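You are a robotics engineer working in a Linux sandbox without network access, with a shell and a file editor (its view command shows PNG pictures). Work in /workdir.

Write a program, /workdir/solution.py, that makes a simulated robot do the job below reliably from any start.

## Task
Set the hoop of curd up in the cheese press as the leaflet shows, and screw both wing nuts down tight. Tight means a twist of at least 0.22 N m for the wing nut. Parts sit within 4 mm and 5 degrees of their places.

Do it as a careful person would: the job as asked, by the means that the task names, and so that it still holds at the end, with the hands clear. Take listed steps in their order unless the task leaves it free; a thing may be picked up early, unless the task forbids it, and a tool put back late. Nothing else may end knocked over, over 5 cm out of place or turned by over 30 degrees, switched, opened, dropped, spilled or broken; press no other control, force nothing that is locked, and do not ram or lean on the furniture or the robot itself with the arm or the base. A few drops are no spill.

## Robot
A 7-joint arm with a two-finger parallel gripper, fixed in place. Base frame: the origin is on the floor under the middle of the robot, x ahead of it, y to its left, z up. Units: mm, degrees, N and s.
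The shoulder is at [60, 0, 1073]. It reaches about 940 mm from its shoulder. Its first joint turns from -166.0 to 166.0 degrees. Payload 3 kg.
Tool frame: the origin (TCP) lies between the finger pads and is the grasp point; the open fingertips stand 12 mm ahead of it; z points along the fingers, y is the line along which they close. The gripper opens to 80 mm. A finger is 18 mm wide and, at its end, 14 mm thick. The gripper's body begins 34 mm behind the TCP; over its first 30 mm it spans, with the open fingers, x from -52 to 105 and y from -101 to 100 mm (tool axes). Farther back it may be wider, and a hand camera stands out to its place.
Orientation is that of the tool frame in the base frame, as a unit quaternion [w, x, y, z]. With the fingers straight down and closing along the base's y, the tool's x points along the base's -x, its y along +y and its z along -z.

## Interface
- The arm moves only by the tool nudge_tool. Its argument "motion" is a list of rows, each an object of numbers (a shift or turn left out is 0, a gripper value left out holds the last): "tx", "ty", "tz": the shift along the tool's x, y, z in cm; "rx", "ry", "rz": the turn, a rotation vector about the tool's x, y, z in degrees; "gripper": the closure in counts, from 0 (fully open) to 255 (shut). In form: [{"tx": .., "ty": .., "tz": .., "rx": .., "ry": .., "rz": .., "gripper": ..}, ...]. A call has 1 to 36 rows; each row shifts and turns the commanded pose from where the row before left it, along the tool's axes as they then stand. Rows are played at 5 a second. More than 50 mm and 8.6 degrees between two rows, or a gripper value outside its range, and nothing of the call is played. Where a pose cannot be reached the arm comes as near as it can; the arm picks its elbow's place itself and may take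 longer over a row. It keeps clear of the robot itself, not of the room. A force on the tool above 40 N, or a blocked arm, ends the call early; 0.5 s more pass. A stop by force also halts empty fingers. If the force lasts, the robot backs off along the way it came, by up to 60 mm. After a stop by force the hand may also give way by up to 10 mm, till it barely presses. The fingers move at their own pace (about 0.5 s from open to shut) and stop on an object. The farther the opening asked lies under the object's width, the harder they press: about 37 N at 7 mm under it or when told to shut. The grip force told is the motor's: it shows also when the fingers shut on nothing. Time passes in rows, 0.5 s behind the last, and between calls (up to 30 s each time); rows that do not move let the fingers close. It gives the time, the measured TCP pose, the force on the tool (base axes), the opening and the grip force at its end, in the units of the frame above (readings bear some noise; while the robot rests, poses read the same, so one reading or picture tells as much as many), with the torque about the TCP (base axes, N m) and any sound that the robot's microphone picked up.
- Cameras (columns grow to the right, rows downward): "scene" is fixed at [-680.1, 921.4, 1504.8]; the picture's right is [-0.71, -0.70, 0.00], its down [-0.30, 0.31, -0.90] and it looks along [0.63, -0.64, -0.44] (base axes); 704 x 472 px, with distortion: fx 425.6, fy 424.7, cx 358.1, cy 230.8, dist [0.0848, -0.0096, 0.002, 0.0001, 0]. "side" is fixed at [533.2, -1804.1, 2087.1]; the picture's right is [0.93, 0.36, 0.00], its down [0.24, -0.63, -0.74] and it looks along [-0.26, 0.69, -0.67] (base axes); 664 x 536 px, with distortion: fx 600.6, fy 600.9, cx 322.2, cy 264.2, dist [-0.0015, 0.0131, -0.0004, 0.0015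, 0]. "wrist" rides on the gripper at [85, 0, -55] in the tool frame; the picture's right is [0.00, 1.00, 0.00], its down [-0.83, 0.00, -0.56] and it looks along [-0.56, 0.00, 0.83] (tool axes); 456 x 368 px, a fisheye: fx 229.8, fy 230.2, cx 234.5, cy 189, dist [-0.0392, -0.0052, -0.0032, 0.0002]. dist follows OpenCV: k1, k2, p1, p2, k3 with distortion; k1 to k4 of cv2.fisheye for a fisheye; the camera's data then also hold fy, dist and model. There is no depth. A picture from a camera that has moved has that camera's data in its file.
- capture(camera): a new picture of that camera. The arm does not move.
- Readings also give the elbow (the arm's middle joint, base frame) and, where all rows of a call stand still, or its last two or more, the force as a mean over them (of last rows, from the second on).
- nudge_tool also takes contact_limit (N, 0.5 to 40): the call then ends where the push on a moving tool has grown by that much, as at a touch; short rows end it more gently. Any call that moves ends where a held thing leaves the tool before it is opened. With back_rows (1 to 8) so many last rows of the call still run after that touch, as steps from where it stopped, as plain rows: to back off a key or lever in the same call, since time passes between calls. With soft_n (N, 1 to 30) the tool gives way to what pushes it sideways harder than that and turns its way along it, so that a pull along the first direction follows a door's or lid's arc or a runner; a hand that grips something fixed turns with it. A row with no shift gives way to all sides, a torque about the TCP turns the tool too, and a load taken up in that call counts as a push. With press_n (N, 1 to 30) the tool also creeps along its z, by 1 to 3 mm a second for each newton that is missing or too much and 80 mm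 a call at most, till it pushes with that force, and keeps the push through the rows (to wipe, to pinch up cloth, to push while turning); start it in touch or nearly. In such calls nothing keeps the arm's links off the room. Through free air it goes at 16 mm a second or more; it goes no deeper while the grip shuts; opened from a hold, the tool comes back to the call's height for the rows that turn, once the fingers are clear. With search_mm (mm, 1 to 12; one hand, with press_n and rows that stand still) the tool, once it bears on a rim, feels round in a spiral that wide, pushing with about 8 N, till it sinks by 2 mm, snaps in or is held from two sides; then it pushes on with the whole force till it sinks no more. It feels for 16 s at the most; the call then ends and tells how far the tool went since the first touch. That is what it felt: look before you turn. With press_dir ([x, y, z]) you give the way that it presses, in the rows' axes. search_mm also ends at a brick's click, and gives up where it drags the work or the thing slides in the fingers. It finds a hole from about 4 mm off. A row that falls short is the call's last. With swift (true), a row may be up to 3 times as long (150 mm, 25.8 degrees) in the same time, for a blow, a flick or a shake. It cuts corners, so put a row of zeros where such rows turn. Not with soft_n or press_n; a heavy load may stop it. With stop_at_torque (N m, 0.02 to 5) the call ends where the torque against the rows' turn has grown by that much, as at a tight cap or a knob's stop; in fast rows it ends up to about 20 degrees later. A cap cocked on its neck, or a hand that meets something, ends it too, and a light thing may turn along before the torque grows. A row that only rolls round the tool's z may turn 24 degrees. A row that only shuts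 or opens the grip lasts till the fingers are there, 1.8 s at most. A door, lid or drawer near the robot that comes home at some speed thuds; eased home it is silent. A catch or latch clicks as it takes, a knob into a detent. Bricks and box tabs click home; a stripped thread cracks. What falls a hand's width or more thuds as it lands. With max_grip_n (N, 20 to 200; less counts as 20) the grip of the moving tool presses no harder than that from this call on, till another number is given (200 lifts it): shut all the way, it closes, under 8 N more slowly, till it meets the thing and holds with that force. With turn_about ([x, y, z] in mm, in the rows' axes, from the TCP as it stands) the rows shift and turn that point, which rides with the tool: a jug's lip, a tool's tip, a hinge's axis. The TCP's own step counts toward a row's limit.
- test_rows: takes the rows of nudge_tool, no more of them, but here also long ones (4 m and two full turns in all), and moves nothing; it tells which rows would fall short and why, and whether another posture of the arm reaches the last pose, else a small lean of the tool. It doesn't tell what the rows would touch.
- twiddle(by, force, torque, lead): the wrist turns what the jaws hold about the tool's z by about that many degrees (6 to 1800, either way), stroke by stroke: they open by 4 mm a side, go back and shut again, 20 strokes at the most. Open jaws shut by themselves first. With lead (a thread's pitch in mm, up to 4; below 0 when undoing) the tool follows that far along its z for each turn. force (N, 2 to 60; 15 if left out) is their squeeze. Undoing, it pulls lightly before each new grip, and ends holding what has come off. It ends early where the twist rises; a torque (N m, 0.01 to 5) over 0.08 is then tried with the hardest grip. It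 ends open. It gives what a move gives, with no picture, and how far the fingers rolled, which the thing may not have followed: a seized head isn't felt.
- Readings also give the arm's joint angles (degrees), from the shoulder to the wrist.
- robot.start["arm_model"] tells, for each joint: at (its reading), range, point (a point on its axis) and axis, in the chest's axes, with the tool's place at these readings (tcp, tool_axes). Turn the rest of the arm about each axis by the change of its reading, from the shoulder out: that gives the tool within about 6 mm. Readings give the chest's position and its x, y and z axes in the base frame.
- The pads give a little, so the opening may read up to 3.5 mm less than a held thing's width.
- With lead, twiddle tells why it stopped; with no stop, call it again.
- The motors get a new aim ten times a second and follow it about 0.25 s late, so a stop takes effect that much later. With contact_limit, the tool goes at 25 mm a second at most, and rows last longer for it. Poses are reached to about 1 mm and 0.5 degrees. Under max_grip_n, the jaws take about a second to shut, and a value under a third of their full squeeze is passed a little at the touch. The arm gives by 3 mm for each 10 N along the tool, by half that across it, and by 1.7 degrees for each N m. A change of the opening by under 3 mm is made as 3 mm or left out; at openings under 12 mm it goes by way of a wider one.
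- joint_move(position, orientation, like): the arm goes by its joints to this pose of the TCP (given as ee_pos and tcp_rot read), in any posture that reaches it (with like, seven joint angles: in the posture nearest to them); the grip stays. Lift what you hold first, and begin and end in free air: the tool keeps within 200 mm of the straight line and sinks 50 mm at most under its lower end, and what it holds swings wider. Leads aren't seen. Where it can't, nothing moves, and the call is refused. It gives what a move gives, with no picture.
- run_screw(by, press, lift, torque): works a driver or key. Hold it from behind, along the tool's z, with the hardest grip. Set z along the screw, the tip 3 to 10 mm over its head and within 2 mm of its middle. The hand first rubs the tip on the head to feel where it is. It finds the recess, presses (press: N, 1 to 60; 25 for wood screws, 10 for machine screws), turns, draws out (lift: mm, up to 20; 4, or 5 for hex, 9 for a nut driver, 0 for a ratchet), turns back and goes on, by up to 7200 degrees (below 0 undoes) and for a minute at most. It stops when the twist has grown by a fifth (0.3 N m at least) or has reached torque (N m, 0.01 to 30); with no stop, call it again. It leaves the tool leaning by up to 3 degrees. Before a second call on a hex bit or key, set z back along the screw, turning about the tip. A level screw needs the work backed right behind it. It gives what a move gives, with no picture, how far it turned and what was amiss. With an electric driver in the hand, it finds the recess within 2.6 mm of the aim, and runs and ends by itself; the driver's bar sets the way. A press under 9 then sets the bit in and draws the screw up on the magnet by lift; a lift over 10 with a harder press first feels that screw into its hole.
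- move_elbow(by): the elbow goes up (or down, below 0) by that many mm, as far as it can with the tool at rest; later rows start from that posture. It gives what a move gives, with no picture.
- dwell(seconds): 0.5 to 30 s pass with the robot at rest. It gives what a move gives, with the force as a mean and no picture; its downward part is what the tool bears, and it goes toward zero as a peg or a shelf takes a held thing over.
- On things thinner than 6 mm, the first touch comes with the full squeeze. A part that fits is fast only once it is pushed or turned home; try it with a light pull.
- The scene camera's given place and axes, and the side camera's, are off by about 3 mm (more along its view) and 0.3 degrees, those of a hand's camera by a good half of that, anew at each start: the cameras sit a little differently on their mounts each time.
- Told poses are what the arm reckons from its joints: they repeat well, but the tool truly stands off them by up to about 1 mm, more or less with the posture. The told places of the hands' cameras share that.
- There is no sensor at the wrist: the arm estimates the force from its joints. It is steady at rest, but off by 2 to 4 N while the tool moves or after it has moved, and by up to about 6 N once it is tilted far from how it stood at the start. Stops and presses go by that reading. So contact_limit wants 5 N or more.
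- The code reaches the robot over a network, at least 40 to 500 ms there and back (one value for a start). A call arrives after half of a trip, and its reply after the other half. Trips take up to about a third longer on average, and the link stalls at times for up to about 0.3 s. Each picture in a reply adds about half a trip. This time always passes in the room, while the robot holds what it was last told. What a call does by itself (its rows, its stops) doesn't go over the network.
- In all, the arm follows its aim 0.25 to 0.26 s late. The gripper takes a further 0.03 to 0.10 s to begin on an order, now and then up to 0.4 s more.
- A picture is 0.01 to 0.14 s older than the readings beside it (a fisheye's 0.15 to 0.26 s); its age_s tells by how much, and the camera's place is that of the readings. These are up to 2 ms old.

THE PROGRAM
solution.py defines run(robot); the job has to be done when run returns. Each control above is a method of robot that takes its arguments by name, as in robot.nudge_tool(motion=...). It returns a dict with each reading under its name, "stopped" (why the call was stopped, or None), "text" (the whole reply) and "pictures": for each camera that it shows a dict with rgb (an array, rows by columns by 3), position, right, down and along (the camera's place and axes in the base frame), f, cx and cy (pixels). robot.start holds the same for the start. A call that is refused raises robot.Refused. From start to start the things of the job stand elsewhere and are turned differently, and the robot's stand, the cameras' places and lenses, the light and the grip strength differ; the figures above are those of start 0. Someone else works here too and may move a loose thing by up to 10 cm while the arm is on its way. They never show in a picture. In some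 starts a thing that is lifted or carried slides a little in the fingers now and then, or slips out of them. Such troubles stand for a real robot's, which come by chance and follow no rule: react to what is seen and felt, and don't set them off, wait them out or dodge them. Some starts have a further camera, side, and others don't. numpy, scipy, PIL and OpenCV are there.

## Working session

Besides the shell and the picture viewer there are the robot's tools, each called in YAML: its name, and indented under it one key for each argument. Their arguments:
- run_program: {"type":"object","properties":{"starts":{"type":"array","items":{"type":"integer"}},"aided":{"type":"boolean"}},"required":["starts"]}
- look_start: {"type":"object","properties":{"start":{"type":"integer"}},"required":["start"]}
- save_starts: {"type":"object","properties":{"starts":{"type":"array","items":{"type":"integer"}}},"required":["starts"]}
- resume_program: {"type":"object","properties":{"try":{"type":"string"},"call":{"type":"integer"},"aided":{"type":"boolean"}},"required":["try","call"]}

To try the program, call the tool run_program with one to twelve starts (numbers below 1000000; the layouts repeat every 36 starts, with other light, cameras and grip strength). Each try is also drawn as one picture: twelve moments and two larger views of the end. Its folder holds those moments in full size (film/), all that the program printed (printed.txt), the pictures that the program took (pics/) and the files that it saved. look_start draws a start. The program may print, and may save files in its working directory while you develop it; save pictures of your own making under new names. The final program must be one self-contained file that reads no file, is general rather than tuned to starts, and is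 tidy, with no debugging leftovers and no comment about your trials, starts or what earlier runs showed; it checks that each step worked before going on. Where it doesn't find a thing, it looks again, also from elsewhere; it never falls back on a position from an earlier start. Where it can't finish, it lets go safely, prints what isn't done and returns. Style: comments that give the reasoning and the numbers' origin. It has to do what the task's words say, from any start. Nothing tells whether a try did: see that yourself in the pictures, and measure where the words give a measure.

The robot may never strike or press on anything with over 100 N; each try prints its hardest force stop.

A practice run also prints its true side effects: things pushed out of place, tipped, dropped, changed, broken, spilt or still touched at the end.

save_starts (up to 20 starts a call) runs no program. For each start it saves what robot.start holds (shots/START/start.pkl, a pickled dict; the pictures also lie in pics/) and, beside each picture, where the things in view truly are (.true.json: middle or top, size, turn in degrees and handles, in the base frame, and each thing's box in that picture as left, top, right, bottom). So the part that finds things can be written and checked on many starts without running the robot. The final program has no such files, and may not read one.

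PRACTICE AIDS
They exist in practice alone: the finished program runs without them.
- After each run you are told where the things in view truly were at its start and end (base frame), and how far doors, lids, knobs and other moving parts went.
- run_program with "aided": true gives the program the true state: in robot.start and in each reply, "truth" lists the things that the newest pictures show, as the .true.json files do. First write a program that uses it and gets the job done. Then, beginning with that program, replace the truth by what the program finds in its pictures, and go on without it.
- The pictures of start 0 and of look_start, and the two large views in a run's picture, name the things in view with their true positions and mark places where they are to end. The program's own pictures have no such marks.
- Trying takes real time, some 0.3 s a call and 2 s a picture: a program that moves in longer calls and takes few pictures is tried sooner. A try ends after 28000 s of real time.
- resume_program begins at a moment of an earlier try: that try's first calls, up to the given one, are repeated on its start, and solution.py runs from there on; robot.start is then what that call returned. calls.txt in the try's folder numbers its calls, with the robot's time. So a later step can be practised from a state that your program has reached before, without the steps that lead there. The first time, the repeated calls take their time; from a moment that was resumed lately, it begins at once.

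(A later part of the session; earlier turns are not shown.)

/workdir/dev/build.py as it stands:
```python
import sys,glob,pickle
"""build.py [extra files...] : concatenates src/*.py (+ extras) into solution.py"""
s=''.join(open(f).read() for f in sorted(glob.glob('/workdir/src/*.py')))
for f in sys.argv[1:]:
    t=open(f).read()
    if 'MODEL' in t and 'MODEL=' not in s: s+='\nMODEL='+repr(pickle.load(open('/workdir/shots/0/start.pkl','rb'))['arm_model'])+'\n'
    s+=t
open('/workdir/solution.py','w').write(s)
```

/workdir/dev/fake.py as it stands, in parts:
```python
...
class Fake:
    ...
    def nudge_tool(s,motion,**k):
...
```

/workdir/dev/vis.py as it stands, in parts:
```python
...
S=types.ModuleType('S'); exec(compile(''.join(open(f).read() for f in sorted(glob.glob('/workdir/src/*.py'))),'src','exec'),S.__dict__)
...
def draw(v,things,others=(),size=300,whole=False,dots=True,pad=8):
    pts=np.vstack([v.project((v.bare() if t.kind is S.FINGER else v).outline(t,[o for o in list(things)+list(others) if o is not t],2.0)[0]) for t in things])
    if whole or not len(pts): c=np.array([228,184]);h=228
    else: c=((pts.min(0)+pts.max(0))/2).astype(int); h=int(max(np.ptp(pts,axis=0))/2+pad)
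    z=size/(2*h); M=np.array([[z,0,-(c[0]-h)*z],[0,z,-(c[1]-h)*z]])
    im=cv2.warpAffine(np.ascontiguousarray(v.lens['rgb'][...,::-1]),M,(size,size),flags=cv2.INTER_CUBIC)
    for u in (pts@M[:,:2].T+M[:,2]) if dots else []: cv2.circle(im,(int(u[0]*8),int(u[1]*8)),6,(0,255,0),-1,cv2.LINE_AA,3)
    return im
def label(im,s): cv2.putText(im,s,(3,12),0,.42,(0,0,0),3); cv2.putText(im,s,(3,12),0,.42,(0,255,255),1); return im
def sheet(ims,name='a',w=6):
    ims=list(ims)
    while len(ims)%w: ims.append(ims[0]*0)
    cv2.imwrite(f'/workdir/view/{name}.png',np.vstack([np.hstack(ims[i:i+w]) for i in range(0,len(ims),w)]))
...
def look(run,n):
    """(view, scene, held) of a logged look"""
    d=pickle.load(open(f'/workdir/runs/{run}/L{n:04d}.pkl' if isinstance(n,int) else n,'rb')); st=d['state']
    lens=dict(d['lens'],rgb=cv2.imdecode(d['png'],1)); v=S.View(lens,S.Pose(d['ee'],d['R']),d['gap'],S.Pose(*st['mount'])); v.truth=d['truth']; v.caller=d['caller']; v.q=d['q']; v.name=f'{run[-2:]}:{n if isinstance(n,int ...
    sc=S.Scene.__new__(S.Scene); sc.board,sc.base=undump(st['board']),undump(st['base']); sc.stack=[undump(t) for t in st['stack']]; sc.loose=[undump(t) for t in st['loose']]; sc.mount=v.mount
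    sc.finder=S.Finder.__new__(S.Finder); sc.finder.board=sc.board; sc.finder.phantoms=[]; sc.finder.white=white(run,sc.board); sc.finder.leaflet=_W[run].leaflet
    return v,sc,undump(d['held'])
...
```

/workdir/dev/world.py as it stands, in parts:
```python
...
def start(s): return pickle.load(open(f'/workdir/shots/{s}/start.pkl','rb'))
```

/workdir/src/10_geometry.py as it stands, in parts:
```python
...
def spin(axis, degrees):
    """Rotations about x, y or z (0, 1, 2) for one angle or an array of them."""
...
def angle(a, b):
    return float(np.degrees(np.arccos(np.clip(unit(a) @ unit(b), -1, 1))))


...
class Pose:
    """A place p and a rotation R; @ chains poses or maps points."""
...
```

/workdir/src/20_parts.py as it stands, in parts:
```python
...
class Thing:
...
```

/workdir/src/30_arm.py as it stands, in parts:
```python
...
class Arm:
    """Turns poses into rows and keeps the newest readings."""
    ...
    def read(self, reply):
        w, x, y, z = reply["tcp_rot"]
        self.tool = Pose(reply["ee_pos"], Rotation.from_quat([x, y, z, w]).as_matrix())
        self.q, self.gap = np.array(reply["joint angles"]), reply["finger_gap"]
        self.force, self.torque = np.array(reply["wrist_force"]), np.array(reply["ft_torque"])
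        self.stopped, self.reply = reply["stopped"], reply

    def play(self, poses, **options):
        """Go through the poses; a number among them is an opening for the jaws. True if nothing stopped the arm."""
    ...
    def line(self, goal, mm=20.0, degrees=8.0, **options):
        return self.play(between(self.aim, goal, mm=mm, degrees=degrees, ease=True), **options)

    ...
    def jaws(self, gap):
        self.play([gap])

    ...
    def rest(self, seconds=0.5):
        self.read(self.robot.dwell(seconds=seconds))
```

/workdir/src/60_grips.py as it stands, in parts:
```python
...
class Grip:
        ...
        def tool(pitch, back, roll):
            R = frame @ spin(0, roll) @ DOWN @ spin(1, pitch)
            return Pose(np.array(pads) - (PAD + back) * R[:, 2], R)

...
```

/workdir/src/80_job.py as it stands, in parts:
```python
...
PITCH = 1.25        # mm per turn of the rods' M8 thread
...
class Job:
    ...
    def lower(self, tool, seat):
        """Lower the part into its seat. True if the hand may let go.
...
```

```bash
cd /workdir; grep -h "start_thread\|lower True" runs/03[149]_*/log.txt | grep -B1 start_thread | grep -v "^--" | cut -c14-200 | paste - - | awk '{$1=$1};1' | cut -c1-260 | head -70; grep -n -B12 -A8 "isn't on its rod" runs/034_start171/log.txt | cut -c1-220 | head -50
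```

```text
lower True off [-0.1 -0.5 1.2 0. 0.1 0. ] F[ 0.1 -1.1 1.5] gap 18.9 q[ 47. 26. -7. 96. 4. 59. -96.] start_thread T[-0.18, 0.29, -0.01] F[-3.4 -4.3 2.5] q7 75.0 held [ 0.5 -1.6 13.3]
lower True off [-0.6 -0.1 0.7 -0.1 0.2 0. ] F[-0.6 -0.3 1.3] gap 18.9 q[ 38. 33. -14. 86. 9. 63. -67.] start_thread T[0.11, 0.25, -0.04] F[-1.9 -4.6 1.4] q7 94.3 held [-0.3 -0.9 13.9]
lower True off [-0.2 -0.5 -0. 0.1 -0.1 0. ] F[ 1.3 1.1 -0.7] gap 19.1 q[ -8. 15. 55. 120. -17. 52. -78.] start_thread T[0.04, 0.14, 0.1] F[ 5.8 1.9 -4.2] q7 94.3 held [-0.1 0.6 14.8]
lower True off [-0.7 0.5 0.8 -0.1 0.2 -0. ] F[-1.8 2.3 -0.4] gap 19.1 q[ 4. 14. 26. 115. -8. 53. -11.] start_thread T[0.01, 0.12, 0.17] F[-2.2 2.6 -0.9] q7 92.1 held [-0.3 0.2 14. ]
lower True off [ 1.8 0.4 -0.3 0.2 -0.1 -0.1] F[-0.7 -0.3 0.7] gap 19.1 q[ -6. 18. 59. 120. -19. 52. -56.] start_thread T[0.08, -0.11, 0.04] F[-3.2 -6.9 0.9] q7 92.3 held [ 0.2 -1.3 14.6]
lower True off [-0.4 0.2 -1.2 -0. 0.1 0. ] F[0.8 0.3 0.1] gap 18.8 q[ 3. 13. 32. 118. -9. 51. -6.] start_thread T[-0.24, 0.07, 0.06] F[-0.2 -5.5 1.4] q7 98.2 held [-0.1 0.7 14. ]
lower True off [-0.2 -0.2 0.7 -0.4 0.1 -0. ] F[ 0.3 -0.1 2.2] gap 19.1 q[ 38. 26. 8. 96. -4. 58. -57.] start_thread T[0.1, 0.02, -0.32] F[ 4. 2.8 -2.2] q7 99.2 held [ 0.2 0.6 14.2]
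lower True off [-0.2 -0.3 0.8 -0.1 0. -0.1] F[-1.2 0.7 1.8] gap 19.3 q[ 47. 18. -7. 109. 3. 54. -96.] start_thread T[-0.36, -0.26, -0.03] F[-3.8 -2.5 0.7] q7 77.7 held [ 0.5 -1. 13.8]
lower True off [ 0.4 -0.4 0.1 -0.1 0.2 0. ] F[0.6 0.5 0. ] gap 19.1 q[ 37. 24. -12. 100. 6. 57. -98.] start_thread T[0.07, -0.14, -0.01] F[-0.4 -4.7 0.6] q7 73.2 held [ 0.5 -0.8 14. ]
lower True off [-0.3 0. 0.5 -0.1 0.1 0.1] F[ 0.8 -1.5 2.2] gap 19.0 q[ 28. 18. 18. 109. -7. 54. -55.] start_thread T[0.15, 0.17, 0.0] F[-3. 0.3 -1.4] q7 95.2 held [ 0.1 -0.9 14.6]
lower True off [-0.6 0.6 0.1 0.1 0.3 -0. ] F[ 0.2 -0.4 0.7] gap 19.0 q[ 10. 22. 22. 104. -10. 56. -53.] start_thread T[-0.08, 0.38, 0.09] F[-1.8 -4.7 0.9] q7 96.4 held [ 0.1 -1. 14.4]
lower True off [ 1.1 1.1 0.8 -0. 0.2 0. ] F[4.5 3.2 1.8] gap 18.6 q[ 46. 9. 4. 120. -0. 51. -100.] start_thread T[-0.06, 0.06, -0.01] F[ 1.2 -0.1 -2.6] q7 78.9 held [ 0.1 -0.5 15.3]
lower True off [ 1.5 -0.1 0.6 -0.1 0.3 0.1] F[1.2 0.8 1.4] gap 18.6 q[ 27. 11. 7. 118. -2. 51. -115.] start_thread T[-0.12, 0.11, 0.1] F[ 3.5 -2. -2.4] q7 62.6 held [-0.5 -0.4 14.2]
lower True off [-0.2 -0.2 0.5 0.2 0. -0.1] F[-0.7 0.4 0.6] gap 19.2 q[ 21. 11. 13. 118. -3. 51. -100.] start_thread T[-0.12, 0.28, 0.12] F[-7.2 -1.1 2.1] q7 79.0 held [-0.3 -1.4 13.4]
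lower True off [-0.6 -0.2 0.7 0. 0.3 0. ] F[ 2.1 -0.6 -0.3] gap 19.0 q[ 15. 30. 42. 98. -22. 60. -63.] start_thread T[0.18, -0.12, 0.11] F[-2.1 5.5 -1.9] q7 92.3 held [-0.2 1.1 14. ]
lower True off [-0.3 0.3 -0.5 -0.2 -0.2 0.1] F[-0.4 -1.7 0.1] gap 19.0 q[ 24. 21. 14. 104. -6. 55. -13.] start_thread T[0.06, -0.14, 0.16] F[-1.2 3. -1.5] q7 97.1 held [ 0.5 0.2 15.1]
lower True off [ 0.1 -0.6 -0.3 0. -0.1 -0. ] F[-0.7 -0.7 0.7] gap 19.2 q[ 30. 26. 12. 96. -6. 58. -150.] start_thread T[0.24, -0.09, -0.1] F[-4.6 3.2 -2.6] q7 21.5 held [-0.4 1.1 15.3]
lower True off [ 0.1 -0.8 -0.1 -0.1 0.1 0. ] F[ 1.8 -0.1 -0.1] gap 18.9 q[ 34. 32. -8. 86. 4. 62. -110.] start_thread T[-0.05, -0.31, -0.07] F[-5.3 -1. -2.4] q7 60.0 held [ 0.4 0.1 15. ]
lower True off [-0.1 0.3 0.4 -0. -0. 0. ] F[1.6 1.7 0. ] gap 19.0 q[ 37. 35. 5. 81. -3. 64. -62.] start_thread T[-0.13, 0.01, 0.18] F[ 0.9 3.7 -1.7] q7 92.4 held [-0.7 0.7 14.6]
lower True off [ 0.5 -0. 0.1 0. 0.1 0. ] F[0.4 0.4 2.2] gap 18.7 q[ 32. 42. -5. 69. 3. 69. -19.] start_thread T[-0.02, 0.14, 0.23] F[-2.7 0.3 1.8] q7 97.8 held [-0.2 -1. 14.6]
lower True off [-0.3 -0.7 1. 0. 0. -0. ] F[1.3 2.7 1. ] gap 18.9 q[ 15. 19. 27. 109. -11. 54. -58.] start_thread T[-0.12, -0.06, -0.04] F[-2.9 -5.3 -1.1] q7 92.9 held [-0.1 -0.7 13.7]
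lower True off [ 2.5 -2.3 0.2 0.2 -0.1 -0. ] F[ 0.5 -0.7 -0.3] gap 18.9 q[ -16. 32. 50. 100. -28. 61. -122.] start_thread T[-0.22, 0.03, -0.14] F[ 0.3 -4.1 0.9] q7 47.9 held [-0. -1.5 13. ]
lower True off [-0.3 -0.3 0.5 -0.3 -0.1 -0.3] F[-0.4 0.6 1.1] gap 19.2 q[ 4. 12. 30. 118. -8. 52. -65.] start_thread T[-0.06, 0.19, 0.11] F[ 0.2 1.3 -2.7] q7 94.2 held [ 0.1 -0.7 14.1]
lower True off [-0.1 -0.3 1.1 0.3 0.3 0. ] F[-2.7 -2. -0.9] gap 19.0 q[ 47. 26. -8. 96. 4. 58. -97.] start_thread T[-0.13, -0.06, 0.09] F[-5.6 -0.8 0.5] q7 74.8 held [-0.1 -0.9 13.6]
lower True off [-0.7 0.6 1. 0.1 -0.1 0. ] F[-3.4 0.2 1.2] gap 18.8 q[ 40. 33. -16. 86. 10. 62. -53.] start_thread T[-0.09, -0.3, 0.12] F[-8.7 -1.4 2. ] q7 93.1 held [-0.4 -0.4 13.7]
lower True off [0.1 0. 0.4 0.1 0.2 0.1] F[ 0. -1.5 1.8] gap 19.2 q[ 3. 37. 52. 95. -31. 64. -26.] start_thread T[-0.03, 0.09, 0.13] F[ 1.5 3.1 -3. ] q7 95.8 held [-0.2 0.1 14.6]
lower True off [ 0.1 0.3 0.2 -0.1 -0.1 0.1] F[ 0.5 -0.5 1.6] gap 19.2 q[ 1. 34. 38. 92. -23. 62. -165.] start_thread T[-0.21, -0.04, -0.03] F[-1.7 1.7 -1.1] q7 3.6 held [-0.2 0.8 14.7]
lower True off [-0.5 0.3 0.5 0.1 -0.1 -0. ] F[-2.6 -1.2 -1.9] gap 18.7 q[-13. 22. 66. 120. -25. 54. 7.] start_thread T[-0.01, -0.06, -0.08] F[-2.2 5.8 -2.8] q7 98.3 held [-0.1 0.4 14.4]
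lower True off [-0.2 -0.1 0.8 -0.3 0. 0.1] F[-2.4 -1.6 -1.7] gap 18.7 q[ -7. 14. 42. 118. -12. 52. -19.] start_thread T[0.2, -0.08, -0.1] F[ 1.1 3.3 -4.2] q7 99.2 held [-0.2 0.7 13.7]
lower True off [ 1. 0.4 0.2 0.1 -0.2 -0. ] F[ 3.7 -0.2 -1.4] gap 18.6 q[-20. 15. 17. 113. -5. 52. -91.] start_thread T[-0.07, -0.14, -0.13] F[ 1.6 -2.4 -2.9] q7 85.5 held [-0.4 -0.8 15.1]
lower True off [-0.3 -0.2 0.6 -0.1 -0.2 0. ] F[0.3 0.8 0.2] gap 19.0 q[ -1. 21. -20. 105. 8. 55. -130.] start_thread T[0.0, 0.02, -0.21] F[ 2.4 -4.4 -3.9] q7 41.0 held [-0.6 0.7 13.7]
lower True off [-0.1 -0.9 0.8 -0.1 -0. -0. ] F[-0.2 1.3 0.8] gap 18.9 q[ 47. 11. -14. 118. 3. 51. -103.] start_thread T[-0.22, 0.13, 0.05] F[ 1. -1.9 -1.3] q7 73.5 held [-0.1 0.2 15.2]
lower True off [ 0.4 -0.3 0.3 -0.2 0. -0. ] F[ 2.4 -0.8 -0.9] gap 18.9 q[ 30. 19. -11. 107. 4. 54. -134.] start_thread T[-0.13, 0.18, 0.02] F[0.9 2.1 4.7] q7 38.4 held [-0.1 0. 14.7]
lower True off [ 0.1 -0.3 0.3 -0.2 -0.1 0. ] F[-1.6 0.5 1.9] gap 18.9 q[ 43. 21. -26. 106. 11. 55. -124.] start_thread T[-0.37, 0.1, -0.02] F[ 3.7 -6.1 0.3] q7 45.7 held [ 0.2 -0. 13.9]
lower True off [-1.1 -0.3 0.9 0. 0.1 0.5] F[0.7 0.9 0.2] gap 18.8 q[ 31. 26. 22. 99. -11. 58. -70.] start_thread T[-0.13, -0.11, 0.22] F[ 1.3 -6.5 -2.5] q7 95.2 held [-0. -0.6 13.6]
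lower True off [ 0.7 -0.2 0.9 -0.4 -0. 0.1] F[ 0.3 -0.7 1.6] gap 18.8 q[ 33. 20. 4. 105. -2. 55. -13.] start_thread T[-0.3, -0.16, 0.28] F[-2.2 2.9 -1. ] q7 98.0 held [ 0.1 -0.7 13.4]
lower True off [-0.6 -0. 0.8 -0.1 -0.5 0. ] F[-0.6 0. 3. ] gap 19.0 q[ 26. 26. 17. 96. -9. 59. -73.] start_thread T[0.32, 0.0, 0.18] F[ 1.8 -3.8 -0.2] q7 98.0 held [ 0.1 0.2 13.9]
lower True off [-0.3 0.3 0.1 -0.1 -0. 0. ] F[0.4 1.6 2.9] gap 18.6 q[31. 31. -4. 87. 2. 62. -4.] start_thread T[0.13, 0.12, 0.01] F[-0.1 6.1 0.7] q7 96.5 held [-0.8 -0.7 14. ]
lower True off [-0.1 -0. 0.4 0.1 -0.1 0. ] F[1.4 0.7 0.4] gap 19.0 q[ -9. 28. 55. 108. -27. 58. -47.] start_thread T[-0.17, 0.23, 0.09] F[-1.5 1.7 0. ] q7 98.2 held [ 0.3 -0.4 14.6]
lower True off [ 0.3 -0.6 0.4 0. -0.3 0. ] F[ 2.4 -1. -4.2] gap 19.0 q[ -10. 29. 41. 100. -22. 59. -110.] start_thread T[-0.13, 0.31, -0.09] F[ 2. 0.1 -0.4] q7 60.1 held [-0.9 -0. 13.3]
lower True off [-0.6 0.1 -0.5 -0.1 0.2 0. ] F[-2.6 1.6 -3.8] gap 18.9 q[ -6. 17. 59. 120. -19. 52. -58.] start_thread T[0.05, 0.07, -0.18] F[-0.1 -1. -0.1] q7 98.8 held [-1.6 0. 15. ]
lower True off [-0.3 -0.5 0.3 -0. -0. -0. ] F[-1.5 -1.4 0.4] gap 19.2 q[-21. 20. 57. 117. -21. 54. -57.] start_thread T[0.03, 0.05, -0.1] F[ 1.1 6.5 -0.7] q7 98.1 held [ 0.3 0.7 15.3]
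lower True off [-0.2 -0.6 1.4 -0.1 -0.1 0. ] F[-0.4 -1. 3.4] gap 19.0 q[ 73. 21. -36. 108. 15. 55. -104.] start_thread T[0.41, -0.06, 0.11] F[-4.7 -2.4 1.1] q7 62.6 held [-0.7 -0.9 13.3]
lower True off [-0.6 0. 0.5 -0. -0.1 -0.4] F[ 0. -0.5 2.8] gap 19.0 q[ 60. 29. -40. 99. 21. 60. -61.] start_thread T[0.31, 0.09, -0.07] F[1.7 2.3 2.5] q7 97.3 held [-0.2 -0.3 15.1]
lower True off [-0.9 1. 0.3 0.2 0. 0. ] F[-1.8 0.8 2.9] gap 18.5 q[ 81. 24. -45. 108. 20. 57. -18.] start_thread T[-0.28, 0.13, 0.23] F[1.9 4.8 0.6] q7 94.8 held [ 0.5 0.4 14.9]
lower True off [-0.4 0.3 0.3 0.1 0.1 0.2] F[1.1 1.3 4. ] gap 18.9 q[ 63. 30. -43. 100. 23. 60. -64.] start_thread T[-0.38, 0.3, 0.12] F[ 4.5 0.3 -1.3] q7 95.5 held [-0.4 0.5 14.3]
lower True off [-0.2 0.2 0.8 0.2 0. -0. ] F[-0.5 2.6 1.1] gap 19.4 q[ 25. 18. 21. 109. -8. 54. -70.] start_thread T[-0.12, -0.29, 0.19] F[-1.3 -3.3 -1.2] q7 97.8 held [-0.6 -0.6 13.7]
lower True off [ 0.2 -1.3 0.9 0.1 0. -0.1] F[ 0.5 -1.3 -1.8] gap 18.9 q[ 10. 22. 22. 104. -10. 56. -68.] start_thread T[0.0, 0.05, -0.06] F[ 3.1 -2.3 -5.2] q7 97.0 held [ 0.5 -0.2 13.8]
lower True off [-0.3 -0.3 0.4 0.1 -0.3 -0.2] F[0.6 0.8 0.8] gap 19.0 q[ 49. 26. -10. 96. 5. 58. -67.] start_thread T[0.05, 0.04, -0.01] F[-3.1 -4.7 2.1] q7 95.9 held [-0. -0.5 14.6]
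lower True off [-0.7 -2.1 1.4 -0.1 0.1 0. ] F[-0.1 1. 2.3] gap 19.0 q[ 33. 32. -8. 87. 5. 62. -50.] start_thread T[0.06, -0.14, -0.06] F[-2.4 5.4 0.7] q7 96.4 held [ 0.1 -0.5 13.3]
lower True off [-0. -0.6 -0.3 -0. -0.1 -0.1] F[-0.2 0.3 0.8] gap 19.0 q[ 28. 18. 13. 109. -5. 54. -61.] start_thread T[0.33, 0.2, -0.04] F[ 1.2 4.5 -1.7] q7 97.6 held [-0.2 0.8 14. ]
lower True off [-0. -0.5 0.4 -0.1 0.1 0.1] F[-0.5 -0.3 0.1] gap 19.0 q[ -17. 33. 51. 99. -29. 62. -108.] start_thread T[0.03, 0.17, -0.01] F[ 5.7 2.6 -2.9] q7 61.3 held [-0.1 1.7 14.2]
```

```bash
cd /workdir; grep -n "start_thread" runs/034_start171/log.txt | head; sed -n "$(grep -n 'start_thread' runs/034_start171/log.txt | head -1 | cut -d: -f1),+12p" runs/034_start171/log.txt | cut -c1-200; grep -B8 "start_thread" runs/034_start171/log.txt | cut -c1-220 | head -34; cat dev/vis.py | head -50
```

```text
146:[ 297  417.9] start_thread T[-0.22, 0.13, 0.05] F[ 1.  -1.9 -1.3] q7 73.5 held [-0.1  0.2 15.2] 
174:[ 382  575.7] start_thread T[-0.13, 0.18, 0.02] F[0.9 2.1 4.7] q7 38.4 held [-0.1  0.  14.7] 
206:[ 464  704.0] start_thread T[-0.37, 0.1, -0.02] F[ 3.7 -6.1  0.3] q7 45.7 held [ 0.2 -0.  13.9] 
[ 297  417.9] start_thread T[-0.22, 0.13, 0.05] F[ 1.  -1.9 -1.3] q7 73.5 held [-0.1  0.2 15.2] 
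[ 302  422.5] sight_press True press base tilt0.0 at[597.7 260.  861.6] 
[ 302  422.5] sight_seated score 0.34 wing nut tilt1.0 at[540.  318.3 978. ] in press [ 82.   -0.7 214.7] 
[ 302  422.5] put_in ==== done wing nut 
[ 309  429.1] sight_press True press base tilt0.0 at[599.4 261.4 861.7] 
[ 309  429.1] sight_seated score 0.49 wing nut tilt2.1 at[539.9 320.  979.4] in press [ 83.3   0.5 216.1] 
[ 318  439.0] grip_nut F[-1.8  0.4  2.6] gap 18.9 q[  49.   11.  -16.  119.    4.   51. -105.] 
[ 339  499.5] wind (1800, 22.5, 0) -> None T[0.03, 0.02, -0.1] F[-1.2 -1.   2.1] gap 18.9 q7 -104.9 
[ 348  508.2] sight_press True press base tilt0.0 at[597.6 262.4 861.6] 
[ 348  508.2] sight_seated score 0.50 wing nut tilt1.4 at[538.3 319.3 973.4] in press [ 82.    1.3 210.1] 
[ 348  508.2] decide wing nut tilt0 at[350.8 123.8  -0.3] lean20 pitch20 cost109.0 gap21 press=False steps3 
[ 351  514.6]    joint_move {} STOP None F [-1.7, 2.3, 3.0] T [-0.31, -0.1, 0.0] gap 21.1 q [  2.  -8.   3. 132.   0.  56. 101.]
[ 354  518.4] relocate wing nut tilt0.0 at[904.5  75.  751.5] moved 3.3 
[ 281  394.2] relocate wing nut tilt0.0 at[641.   23.2 763.4] moved 2.3 
[ 285  399.5] gap 18.9 tool z 767.0
[ 286  401.1] gap 18.9 tool z 806.9
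[ 286  401.1] pick gap 18.9 F[-0.1 -0.6  1.3] 
[ 289  406.0] sight_held score 0.50 wing nut tilt0.2 at[538.6 320.9 994.5] slid [-0.   0.2 -0.1  0.1 -0.1 -0.1] 
[ 289  406.0] sight_press True press base tilt0.0 at[598.  263.2 861.4] 
[ 296  412.4]    nudge_tool {'contact_limit': 6} STOP stopped in row 5: the force on the tool changed by as much as was asked; the commanded pose now lies on the row's line, as far along as the tool got F [-0.2, 1.3, 0.8
[ 296  412.4] lower True off [-0.1 -0.9  0.8 -0.1 -0.  -0. ] F[-0.2  1.3  0.8] gap 18.9 q[  47.   11.  -14.  118.    3.   51. -103.] 
[ 297  417.9] start_thread T[-0.22, 0.13, 0.05] F[ 1.  -1.9 -1.3] q7 73.5 held [-0.1  0.2 15.2] 
--
[ 372  556.3] relocate wing nut tilt0.0 at[383.5 331.  763.4] moved 1.9 
[ 375  560.8] gap 18.9 tool z 766.5
[ 376  562.4] gap 18.9 tool z 806.0
[ 376  562.4] pick gap 18.9 F[-0.4 -0.1  0.9] 
[ 379  568.1] sight_held score 0.52 wing nut tilt0.1 at[655.8 204.5 992.3] slid [-0.   0.  -0.1 -0.1  0.  -0. ] 
[ 379  568.1] sight_press True press base tilt0.0 at[596.3 264.5 861.7] 
[ 381  570.7]    nudge_tool {'contact_limit': 6} STOP stopped in row 5: the force on the tool changed by as much as was asked; the commanded pose now lies on the row's line, as far along as the tool got F [2.4, -0.8, -0.
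[ 381  570.7] lower True off [ 0.4 -0.3  0.3 -0.2  0.  -0. ] F[ 2.4 -0.8 -0.9] gap 18.9 q[  30.   19.  -11.  107.    4.   54. -134.] 
[ 382  575.7] start_thread T[-0.13, 0.18, 0.02] F[0.9 2.1 4.7] q7 38.4 held [-0.1  0.  14.7] 
--
[ 449  681.6] relocate wing nut tilt0.0 at[554.2 103.2 763.3] moved 4.0 
[ 452  686.7] gap 18.9 tool z 765.7
[ 453  688.3] gap 18.9 tool z 805.7
[ 453  688.3] pick gap 18.9 F[-0.3  1.   1.5] 
[ 456  692.6] sight_held score 0.62 wing nut tilt0.2 at[658.  204.2 992.5] slid [-0.  -0.  -0.1 -0.1  0.1  0.1] 
[ 456  692.6] sight_press True press base tilt0.0 at[596.6 264.6 861.6] 
[ 463  699.0]    nudge_tool {'contact_limit': 6} STOP stopped in row 5: the force on the tool changed by as much as was asked; the commanded pose now lies on the row's line, as far along as the tool got F [-1.6, 0.5, 1.9
[ 463  699.0] lower True off [ 0.1 -0.3  0.3 -0.2 -0.1  0. ] F[-1.6  0.5  1.9] gap 18.9 q[  43.   21.  -26.  106.   11.   55. -124.] 
[ 464  704.0] start_thread T[-0.37, 0.1, -0.02] F[ 3.7 -6.1  0.3] q7 45.7 held [ 0.2 -0.  13.9] 
import sys,time,glob,pickle,os; sys.path[:0]=['/workdir','/workdir/dev']
import numpy as np, cv2, types
np.set_printoptions(precision=2,suppress=True,linewidth=200)
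S=types.ModuleType('S'); exec(compile(''.join(open(f).read() for f in sorted(glob.glob('/workdir/src/*.py'))),'src','exec'),S.__dict__)
import world
def load(f,mount=None):
    d=pickle.load(open(f,'rb')); v=S.View(d['pictures']['wrist'],S.Pose(d['ee'],d['R']),d['gap'],mount or S.Pose()); v.name=f.split('/')[-1][:-4]; v.truth=d.get('truth'); return v
def truths(v): return [world.convert(S,t) for t in v.truth if t['name'] in world.NAMES]
def draw(v,things,others=(),size=300,whole=False,dots=True,pad=8):
    pts=np.vstack([v.project((v.bare() if t.kind is S.FINGER else v).outline(t,[o for o in list(things)+list(others) if o is not t],2.0)[0]) for t in things])
    if whole or not len(pts): c=np.array([228,184]);h=228
    else: c=((pts.min(0)+pts.max(0))/2).astype(int); h=int(max(np.ptp(pts,axis=0))/2+pad)
    z=size/(2*h); M=np.array([[z,0,-(c[0]-h)*z],[0,z,-(c[1]-h)*z]])
    im=cv2.warpAffine(np.ascontiguousarray(v.lens['rgb'][...,::-1]),M,(size,size),flags=cv2.INTER_CUBIC)
    for u in (pts@M[:,:2].T+M[:,2]) if dots else []: cv2.circle(im,(int(u[0]*8),int(u[1]*8)),6,(0,255,0),-1,cv2.LINE_AA,3)
    return im
def label(im,s): cv2.putText(im,s,(3,12),0,.42,(0,0,0),3); cv2.putText(im,s,(3,12),0,.42,(0,255,255),1); return im
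def sheet(ims,name='a',w=6):
    ims=list(ims)
    while len(ims)%w: ims.append(ims[0]*0)
    cv2.imwrite(f'/workdir/view/{name}.png',np.vstack([np.hstack(ims[i:i+w]) for i in range(0,len(ims),w)]))
def mvec(m): return np.r_[m.p,S.rotvec(m.R)]
def mounter(p=None,spread=(1.5,1.5,2,.25,.25,.25)): return S.Mover([S.Thing(S.FINGER,p or S.Pose())],spread,centre=np.zeros(3))
KINDS={k.name:k for k in (S.BASE,S.PAN,S.CUP,S.HOOP,S.FOLLOWER,S.BLOCK,S.BAR,S.SPRING,S.COLLAR,S.NUT,S.BOARD,S.LEAFLET)}
def undump(d): return d and S.Thing(KINDS[d[0]],S.Pose(d[1],d[2]))
def look(run,n):
    """(view, scene, held) of a logged look"""
    d=pickle.load(open(f'/workdir/runs/{run}/L{n:04d}.pkl' if isinstance(n,int) else n,'rb')); st=d['state']
    lens=dict(d['lens'],rgb=cv2.imdecode(d['png'],1)); v=S.View(lens,S.Pose(d['ee'],d['R']),d['gap'],S.Pose(*st['mount'])); v.truth=d['truth']; v.caller=d['caller']; v.q=d['q']; v.name=f'{run[-2:]}:{n if isinstance(n,int) else int(n[-8:-4])}'
    sc=S.Scene.__new__(S.Scene); sc.board,sc.base=undump(st['board']),undump(st['base']); sc.stack=[undump(t) for t in st['stack']]; sc.loose=[undump(t) for t in st['loose']]; sc.mount=v.mount
    sc.finder=S.Finder.__new__(S.Finder); sc.finder.board=sc.board; sc.finder.phantoms=[]; sc.finder.white=white(run,sc.board); sc.finder.leaflet=_W[run].leaflet
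    return v,sc,undump(d['held'])
_W={}
def white(run,board):
    if run not in _W:
        ds=[pickle.load(open(f,'rb')) for f in sorted(glob.glob(f'/workdir/runs/{run}/L*.pkl'))[:4]]
        b=undump(ds[-1]['state']['board'])
        _W[run]=S.Finder(b,[S.View(dict(d['lens'],rgb=cv2.imdecode(d['png'],1)),S.Pose(d['ee'],d['R']),d['gap']) for d in ds[:3]])
    return _W[run].white
def looks(run,caller=None):
    for f in sorted(glob.glob(f'/workdir/runs/{run}/L*.pkl')):
        if caller is None or pickle.load(open(f,'rb'))['caller']==caller: yield look(run,f)
```

```bash
cd /workdir/dev; sed -n '174,186p' ../runs/034_start171/log.txt | cut -c1-200; cat > /tmp/v1.py <<'EOF'
import sys; sys.path.insert(0,'/workdir/dev')
from vis import *
ims=[]
for run,ns in (('039_start185',(430,443,487)),('034_start171',(379,387,302))):
    for n in ns:
        v,sc,held=look(run,n); t=S.Thing(S.NUT,v.tool@held.pose) if held else sc.stack[-1]
        ims.append(label(draw(v,[t],size=400,pad=40,dots=False),v.name))
        print(v.name,[ (x['name'],x['centre'],x['tilt']) for x in v.truth or [] if x['name'] in('wing nut','press base','brass collar')], t.middle)
sheet(ims,w=3)
EOF
python3 /tmp/v1.py
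```

```text
[ 382  575.7] start_thread T[-0.13, 0.18, 0.02] F[0.9 2.1 4.7] q7 38.4 held [-0.1  0.  14.7] 
[ 387  580.3] sight_press True press base tilt0.0 at[597.5 260.5 861.4] 
[ 387  580.3] sight_seated score 0.14 wing nut tilt0.8 at[655.9 202.7 970.3] in press [-82.    0.  207.3] 
[ 391  586.6] sight_press True press base tilt0.0 at[598.6 263.7 861.7] 
[ 391  586.6] sight_seated score 0.19 wing nut tilt0.7 at[657.4 206.1 969.6] in press [-82.2  -0.1 206.3] 
[ 395  592.2] sight_press True press base tilt0.0 at[598.3 260.7 861.6] 
[ 395  592.2] sight_seated score 0.20 wing nut tilt0.4 at[656.8 203.  971. ] in press [-82.1   0.1 207.7] 
[ 395  592.2] put_in ==== done wing nut cpu3.3
[ 402  600.5] sight_press True press base tilt0.0 at[597.  262.4 861.9] 
[ 402  600.5] sight_seated score 0.15 wing nut tilt1.6 at[660.2 210.2 960.7] in press [-81.8  -5.6 197.2] 
[ 415  616.7] sight_press True press base tilt0.0 at[599.2 261.7 861.6] 
[ 415  616.7] survey 
     wing nut tilt90.4 at[595.4  58.  761.5] 
85:430 [('press base', [484.0, 378.0, 862.0], 0), ('brass collar', [427.0, 436.0, 958.0], 0), ('brass collar', [543.0, 320.0, 958.0], 0), ('wing nut', [426.0, 436.0, 993.0], 0), ('wing nut', [330.0, 498.0, 764.0], 0)] [426.01 435.94 992.07]
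85:443 [('press base', [484.0, 379.0, 862.0], 0), ('brass collar', [426.0, 436.0, 958.0], 0), ('brass collar', [543.0, 321.0, 958.0], 0), ('wing nut', [515.0, 518.0, 760.0], 100), ('wing nut', [330.0, 498.0, 764.0], 0)] [427.81 434.35 979.88]
85:487 [('press base', [485.0, 378.0, 862.0], 0), ('brass collar', [426.0, 436.0, 958.0], 0), ('brass collar', [543.0, 321.0, 958.0], 0), ('wing nut', [515.0, 518.0, 760.0], 101), ('wing nut', [543.0, 321.0, 980.0], 0)] [542.35 321.74 979.8 ]
71:379 [] [655.87 204.52 992.2 ]
71:387 [] [654.87 206.23 979.81]
71:302 [] [541.   320.31 979.59]
```

View /workdir/view/a.png

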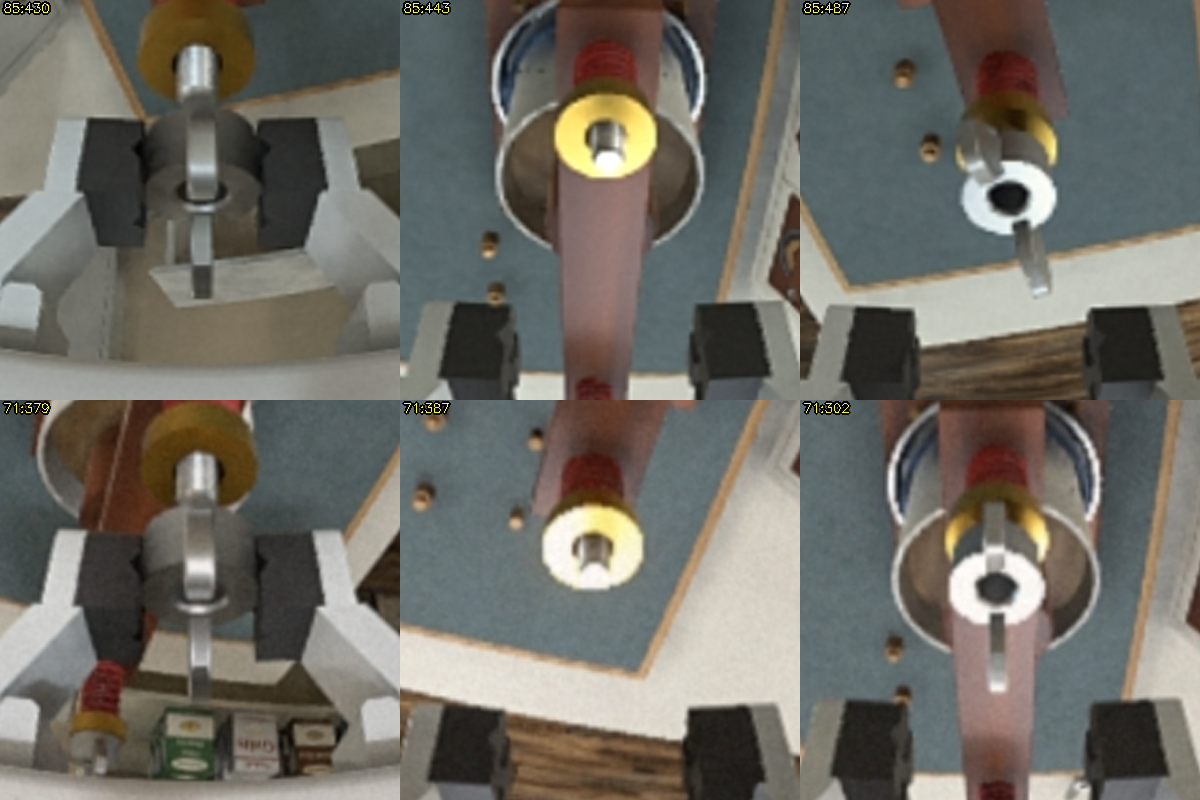

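```bash
cd /workdir; ls runs/039_start185 | grep -v pkl; sed -n '430,444p' runs/039_start185/calls.txt | cut -c1-250; ls runs/039_start185/film
```

```text
calls.txt
film
film.png
log.txt
pics
printed.txt
solution.py
430 742.1 s capture
431 743.5 s nudge_tool
432 744.6 s nudge_tool
433 745.7 s nudge_tool
434 746.7 s nudge_tool
435 747.8 s nudge_tool
436 748.9 s nudge_tool
437 750.6 s nudge_tool
438 755.5 s nudge_tool
439 756.6 s nudge_tool
440 757.9 s nudge_tool
441 759.9 s nudge_tool
442 761.3 s dwell
443 761.7 s capture
444 763.7 s nudge_tool
00_0s.png
01_38s.png
02_61s.png
03_101s.png
04_147s.png
05_211s.png
06_263s.png
07_365s.png
08_507s.png
09_660s.png
10_737s.png
11_843s.png
```

```bash
cd /workdir; cat > dev/x_nut.py <<'EOF'


def run(robot):
    np.set_printoptions(precision=1, suppress=True, linewidth=200)
    arm = Arm(robot)
    def show(tag):
        r = arm.reply
        c = robot.capture(camera="wrist")
        t = [(x['centre'], x['tilt'], x['yaw']) for x in c.get('truth') or [] if x['name'] == 'wing nut' and x['centre'][0] > 380]
        print(tag, arm.tool.p, 'gap', arm.gap, 'F', arm.force, 'T', arm.torque.tolist(), r['grasp_force'], r['stopped'], t, [l for l in r['text'].split('\n') if 'sound' in l.lower()])
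    print('start', arm.tool.p, arm.gap, arm.force, robot.start['text'][:300])
    centre = arm.aim @ np.array([-1.6, 0, 15.0])
    stroke = [Pose(centre - Z * PITCH * a / 360, spin(2, -a)) @ Pose(-centre) @ arm.aim for a in np.arange(1, 20) * 180 / 22]
    arm.play(stroke, stop_at_torque=0.5); show('stroke')
    arm.line(arm.aim + Z * 0.7); show('up')
    arm.jaws(29.6); show('open')
    arm.rest(1); show('rest')
    for i in range(4):
        arm.line(arm.aim + Z * 8, mm=10); show('away')
EOF
python3 dev/build.py dev/x_nut.py
```

```text
(no output)
```

resume_program:
  try: "039_start185"
  call: 437
  aided: true

```text
start 185: the program ran to its end; ended at 768 s after 16 calls; force stops 0; side effects: none; picture: runs/040_start185/film.png
truly, at the start (base frame, mm): press base middle [484.0, 378.0, 862.0], turned -45.0 degrees; drip pan middle [382.0, 530.0, 760.0], turned -45.0 degrees; drain cup middle [297.0, 417.0, 766.0], turned -45.0 degrees; cheese hoop middle [268.0, 610.0, 797.0], turned 150.0 degrees; follower disc middle [767.0, 159.0, 767.0], turned 35.0 degrees; pusher block middle [627.0, 101.0, 770.0], turned -17.0 degrees; cross bar middle [412.0, 276.0, 761.0], turned -62.0 degrees; press spring middle [663.0, 337.0, 767.0], turned -90.0 degrees; brass collar middle [537.0, 219.0, 768.0], turned -45.0 degrees; press spring middle [741.0, 252.0, 767.0], turned 132.0 degrees; brass collar middle [576.0, 180.0, 768.0], turned -45.0 degrees; wing nut middle [647.0, 12.0, 752.0], turned -117.0 degrees; wing nut middle [552.0, 150.0, 764.0], turned 123.0 degrees
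truly, at the end (base frame, mm): press base middle [484.0, 379.0, 862.0], turned -45.0 degrees; drip pan middle [485.0, 378.0, 785.0], turned -12.0 degrees; drain cup middle [485.0, 379.0, 795.0], turned -28.0 degrees; cheese hoop middle [485.0, 379.0, 831.0], turned 134.0 degrees; follower disc middle [486.0, 379.0, 866.0], turned 4.0 degrees; pusher block middle [486.0, 379.0, 888.0], turned -17.0 degrees; cross bar middle [485.0, 379.0, 915.0], turned -45.0 degrees; press spring middle [427.0, 437.0, 938.0], turned -90.0 degrees; brass collar middle [426.0, 437.0, 957.0], turned -42.0 degrees; press spring middle [543.0, 321.0, 939.0], turned 134.0 degrees; brass collar middle [542.0, 321.0, 958.0], turned -44.0 degrees; wing nut middle [460.0, 413.0, 933.0], turned -67.0 degrees; wing nut middle [330.0, 498.0, 764.0], turned 32.0 degrees; parts board middle [456.0, 350.0, 755.0], turned -45.0 degrees; leaflet middle [633.0, 543.0, 873.0], turned -44.0 degrees; lamp chimney middle [506.0, 400.0, 601.0], turned -45.0 degrees
start [427.7 433.7 982.6] 18.9 [-2.6  1.6 -3.8] time_s: 750.6
ee_pos: [427.7, 433.7, 982.6]
tcp_rot: [0.0, 0.868, -0.497, -0.001]
wrist_force: [-2.6, 1.6, -3.8]
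ft_torque: [-0.09, -0.07, -0.02]
finger_gap: 18.9
grasp_force: 19.5
joint angles: [-6.5, 17.3, 58.6, 119.8, -18.6, 52.5, -57.9]
elbow: [202.0, 55.0, 1362.0]
joints allow a turn about the 
stroke [425.5 435.3 985.6] gap 18.9 F [-1.   0.1  4. ] T [0.0, 0.02, -0.18] 19.9 None [([429.0, 433.0, 983.0], 0, 162.0)] []
up [425.4 435.3 985.6] gap 18.9 F [-0.6  0.6  1.4] T [0.01, -0.02, -0.18] 19.8 None [([429.0, 433.0, 983.0], 0, 162.0)] []
open [425.5 435.4 985.6] gap 29.7 F [-0.6  0.5  1.3] T [0.03, -0.03, -0.19] 0.0 None [([460.0, 413.0, 933.0], 90, -67.0)] []
rest [425.5 435.3 985.6] gap 29.7 F [-0.3  0.6  1.3] T [0.04, -0.02, -0.17] 0.0 None [([460.0, 413.0, 933.0], 90, -67.0)] []
away [425.4 435.3 993.4] gap 29.7 F [-1.5 -1.3  0.4] T [0.17, -0.1, -0.14] 0.1 None [([460.0, 413.0, 933.0], 90, -67.0)] []
away [ 425.2  435.3 1001.9] gap 29.7 F [ 0.5 -1.2  0.6] T [0.14, 0.08, -0.18] 0.1 None [([460.0, 413.0, 933.0], 90, -67.0)] []
away [ 425.5  435.5 1010.5] gap 29.7 F [-2.6 -1.7  1.1] T [0.24, -0.3, -0.26] 0.1 None [([460.0, 413.0, 933.0], 90, -67.0)] []
away [ 425.8  435.6 1017.5] gap 29.7 F [-1.1  0.6 -0.5] T [0.08, -0.06, -0.14] 0.0 None [([460.0, 413.0, 933.0], 90, -67.0)] []
```

```bash
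cd /workdir; ls runs | tail -22 | tr '\n' ' '; for d in runs/03[5-8]_*; do echo "== $d"; head -c 1200 $d/printed.txt; done; tail -30 $(ls -d runs/038_* | head -1)/solution.py
```

```text
034_start171 034_start172 034_start174 034_start175 034_start177 035_start175 036_start175 037_start175 038_start175 039_start180 039_start182 039_start185 039_start188 039_start192 039_start194 039_start197 039_start200 039_start203 039_start206 039_start209 039_start213 040_start185 == runs/035_start175
[791.5, 32.3, 797.7] 60.4 [0.6, 0.6, 1.4] [{'name': 'pusher block', 'centre': [793.0, 32.0, 758.0], 'size': [44.0, 44.0, 36.0], 'yaw': -28.0, 'tilt': 0, 'foot_top_z': [740.0, 776.0]}]
time_s: 316.2
ee_pos: [791.9, 32.5, 797.9]
tcp_rot: [-0.002, -0.002, 1.0, -0.003]
wrist_force: [0.2, -0.8, 0.7]
mean force: [0.48, -0.1, 0.99]
ft_torque: [0.11, -0.05, 0.07]
finger_gap: 0.0
grasp_force: 29.1
joint angles: [-5.6, 53.8, 10.8, 78.0, -11.8, 49.5, 8.4]
elbow: [363.0, -13.9, 1193.9]
joints allow a turn about the tool's z of: [130.0, -230.0]
chest position: [0.0, -0.1, 1073.0]
chest axes: [[1.0, 0.0, 0.0], [0.0, 1.0, 0.0], [0.0, 0.0, 1.0]]
[[793.0, 32.0, 758.0]]
{'max_grip_n': 200} None 0.0 29.6 [0.2, -0.7, 0.8]
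{} None 0.0 29.6 [0.3, -0.7, 0.6]
{'max_grip_n': 200} None 0.0 29.3 [0.2, -0.7, 0.7]
{'max_grip_n': 20} None 0.0 8.1 [0.1, -0.7, 0.5]
== runs/036_start175
[791.7, 31.9, 837.6] 0.0 [-0.5, 0.7, 0.4]
{'max_grip_n': 200} None 0.0 29.1 [-0.7, 0.7, 0.6] [791.8, 31.9, 837.9] 319.3
[([793.0, 32.0, 758.0], 0)]
{} None 0.0 29.6 [-0.5, 0.8, 0.5] [791.8, 31.9, 837.9] 322.7
[([793.0, 32.0, 758.0], 0)]
{'max_grip_n': 200} None 0.0 29.2 [-0.3, 0.8, 0.5] [791.8, 31.8, 837.9] 326.1
[([793.0, 32.0, 758.0], 0)]
{} None 0.0 29.1 [-0.3, 0.8, 0.7] [791.8, 31.8, 837.9] 329.6
[([793.0, 32.0, 758.0], 0)]
{'max_grip_n': 20} None 0.0 7.7 [-0.4, 0.8, 0.5] [791.8, 31.8, 837.9] 334.6
[([793.0, 32.0, 758.0], 0)]
{'max_grip_n': 200} None 0.0 29.4 [-0.4, 0.7, 0.6] [791.8, 31.8, 837.9] 338.0
[([793.0, 32.0, 758.0], 0)]
== runs/037_start175
[791.3, 31.8, 768.7] None
{'max_grip_n': 200} None 43.7 37.7 [-1.6, -0.5, 3.4] [791.3, 31.8, 768.9]
{} None 43.7 38.2 [-1.5, -0.3, 3.5] [791.3, 31.9, 768.8]
{'max_grip_n': 200} None 43.7 38.0 [-0.4, -1.1, 1.9] [791.9, 32.4, 769.0]
{} None 43.7 38.2 [-1.4, 0.8, 0.0] [791.9, 33.9, 769.0]
{'max_grip_n': 200} None 43.7 38.1 [-1.2, 1.6, 3.0] [791.9, 30.9, 768.7]
{} None 43.3 37.7 [-0.4, 0.6, 0.4] [791.6, 29.7, 768.7]
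{'max_grip_n': 200} stopped in row 1: the force on the tool passed its limit at 40 N (the readings are from after the stop); the commanded pose is now the measured one 43.3 38.4 [-0.3, -1.2, 1.5] [791.8, 34.9, 768.9]
{} None 42.9 37.9 [-0.7, -1.0, 1.5] [791.9, 36.4, 768.5]
{'max_grip_n': 200} None 43.3 38.2 [0.6, -0.4, 1.7] [792.4, 30.1, 769.7]
{} None 43.3 37.6 [0.7, -0.1, 1.3] [792.4, 30.1, 769.6]
{'max_grip_n': 200} None 42.9 38.3 [0.0, -0.3, 1.1] [792.0, 31.7, 769.6]
{} None 42.9 38.1 [-2.4, 0.1, 0.8] [792.1, 33.2, 769.3]
None 43.3 18.8
43.3 18.9
== runs/038_start175
hard -/38 -/38 -/38 -/38 -/38 -/38 -/38 -/38 -/38 -/38 40 N/38 -/38 372.2
soft -/38 -/38 -/38 -/38 -/38 -/38 -/37 -/37 -/38 -/38 -/38 -/38 439.8
hard -/38 -/38 -/38 40 N/38 40 N/38 -/38 -/38 -/38 -/38 -/38 -/38 -/38 489.1
soft -/38 -/38 -/38 -/38 -/37 -/38 -/38 -/38 -/39 -/37 -/38 -/38 558.5
def run(robot):
    robot.nudge_tool(motion=[{"gripper":62}])
    r=robot.nudge_tool(motion=[{"tz":0.69}]*10,contact_limit=8)
    for mode in ("hard","soft","hard","soft"):
        out=[]
        for i,d in enumerate((0.3,-0.5,0.6,-0.7,0.6,-0.4,0.5,-0.6,0.4,-0.2,0.15,-0.15)):
            robot.nudge_tool(motion=[{"ty":d},{}])
            r=robot.nudge_tool(motion=[{"gripper":255}],max_grip_n=200 if mode=="hard" else 20,contact_limit=8)
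            s=(r["stopped"] or "-"); s=s.split("limit at ")[1][:4] if "limit at" in s else "c" if "changed" in s else s[:30]
            if mode=="soft": r=robot.nudge_tool(motion=[{"gripper":255}],max_grip_n=200)
            out.append(f'{s}/{r["grasp_force"]:.0f}')
            robot.nudge_tool(motion=[{"gripper":62}])
        print(mode,' '.join(out),r["time_s"])
```

```bash
cd /workdir; for r in 034 039; do echo $r; for k in "gap 2[34]\." "gap 4[23]\." "gap 29\." "gap 1[89]\."; do grep -h "pick $k" runs/${r}_*/log.txt | sed 's/.*pick gap \([0-9.]*\).*/\1/' | sort -n | tr '\n' ' '; echo; done; done; sed -n '/^def run/,$p' src/80_job.py | head -3; git status 2>/dev/null | head -2; grep -n "def pick" -A32 src/80_job.py
```

```text
034
23.0 23.0 23.0 23.0 23.0 23.0 23.1 23.1 23.1 23.2 23.2 23.2 23.2 23.2 23.2 23.3 23.3 23.6 23.7 23.8 23.8 23.9 23.9 23.9 23.9 23.9 24.0 
42.6 42.6 42.8 43.2 43.5 43.5 43.7 43.7 43.7 43.9 
29.2 29.2 29.3 29.4 29.4 29.4 29.4 29.4 29.4 29.5 29.5 29.5 29.5 29.5 29.6 29.6 29.6 29.6 29.7 29.7 29.7 29.7 
18.0 18.0 18.0 18.1 18.2 18.2 18.9 18.9 18.9 19.0 19.0 19.0 19.0 19.0 19.0 19.0 19.0 19.0 19.0 19.0 19.2 19.2 19.2 19.2 19.2 19.2 
039
23.0 23.1 23.1 23.1 23.1 23.1 23.1 23.2 23.2 23.2 23.3 23.3 23.4 23.4 23.4 23.5 23.6 23.7 24.0 24.1 
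42.6 42.6 42.9 43.0 43.2 43.4 43.5 43.7 43.7 43.7 43.7 43.7 43.8 
29.2 29.3 29.4 29.4 29.5 29.6 29.6 29.6 29.6 29.6 29.7 29.7 29.8 29.8 
18.0 18.2 18.2 18.2 18.2 18.2 18.2 18.9 18.9 18.9 18.9 19.0 19.0 19.0 19.0 19.0 19.0 19.2 19.2 19.4 19.4 
def run(robot):
    job = Job(robot)
    try:
197:    def pick(self, step):
198-        """Take a part for this step, and tell where it is to go."""
199-        arm = self.arm
200-        thing, grip, tool, seat = self.reach(step)
201-        gap = arm.gap
202-        self.approach(tool)
203-        if grip.felt:
204-            arm.line(arm.aim + Z * -(grip.felt + 3), mm=1, contact_limit=TOUCH)
205-        # Shut at full force, a finger that meets the part first may ram it into the mat. A lying nut is only
206-        # ever held softly: a hard squeeze would flick it off its wings' tips.
207-        shut = all(arm.play([0], max_grip_n=newtons) for newtons in ((20,) if grip.felt else (20, 200)))
208-        if not shut:
209-            arm.jaws(gap)
210-            raise Trouble(f"stopped while gripping: {arm.stopped}")
211-        self.scene.loose.remove(thing)
212-        # The pads centre and square the part; along them it stays where it stood.
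213-        miss = arm.tool.inv() @ thing.pose @ grip.tool
214-        self.held = Thing(thing.kind, Pose(miss.p * [1, 0, 1], spin(1, rotvec(miss.R)[1])) @ grip.held)
215-        self.grip = grip
216-        self.check_grip(gap)
217-        lifted = self.lifted(thing, arm.aim)
218-        try:
219-            arm.travel([self.low_way(lifted, seat) or between(arm.aim, lifted, mm=10, ease=True)])
220-        finally:
221-            self.check_grip(gap)
222-        return seat
223-
224-    def low_way(self, lifted, seat):
225-        """Poses that carry the part just gripped low over the mat, to its seat there or to a spot by the press; or None.
226-
227-        What slips out high up bounces about as far as it fell, so the hand should rise only far from the table's edges."""
228-        arm, scene, held, room = self.arm, self.scene, self.held, self.scene.room()
229-        for repose in (False, True) if held.kind not in (PAN, CUP, HOOP) else ():
```

```bash
cd /workdir; cat > dev/x_nut.py <<'EOF'


def run(robot):
    np.set_printoptions(precision=1, suppress=True, linewidth=200)
    arm = Arm(robot)
    def show(tag):
        r = arm.reply
        c = robot.capture(camera="wrist")
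        t = [(x['centre'], x['tilt'], x['yaw']) for x in c.get('truth') or [] if x['name'] in ('wing nut', 'press base') and x['centre'][0] > 380]
        print(tag, arm.tool.p, f'lean {angle(arm.tool.axis, -Z):.1f} q7 {arm.q[6]:.0f}', 'gap', arm.gap, 'F', arm.force, 'Tz', arm.torque[2], r['grasp_force'], r['stopped'], t)
    show('start')
    for k in range(4):
        arm.aim = arm.tool
        rows = [{"rz": 8.0, "tz": 0.1 * PITCH * 8 / 360}] * 5
        arm.read(robot.nudge_tool(motion=rows, soft_n=2)); show('stroke')
    arm.aim = arm.tool
    arm.jaws(29.6); show('open')
EOF
python3 dev/build.py dev/x_nut.py
```

```text
(no output)
```

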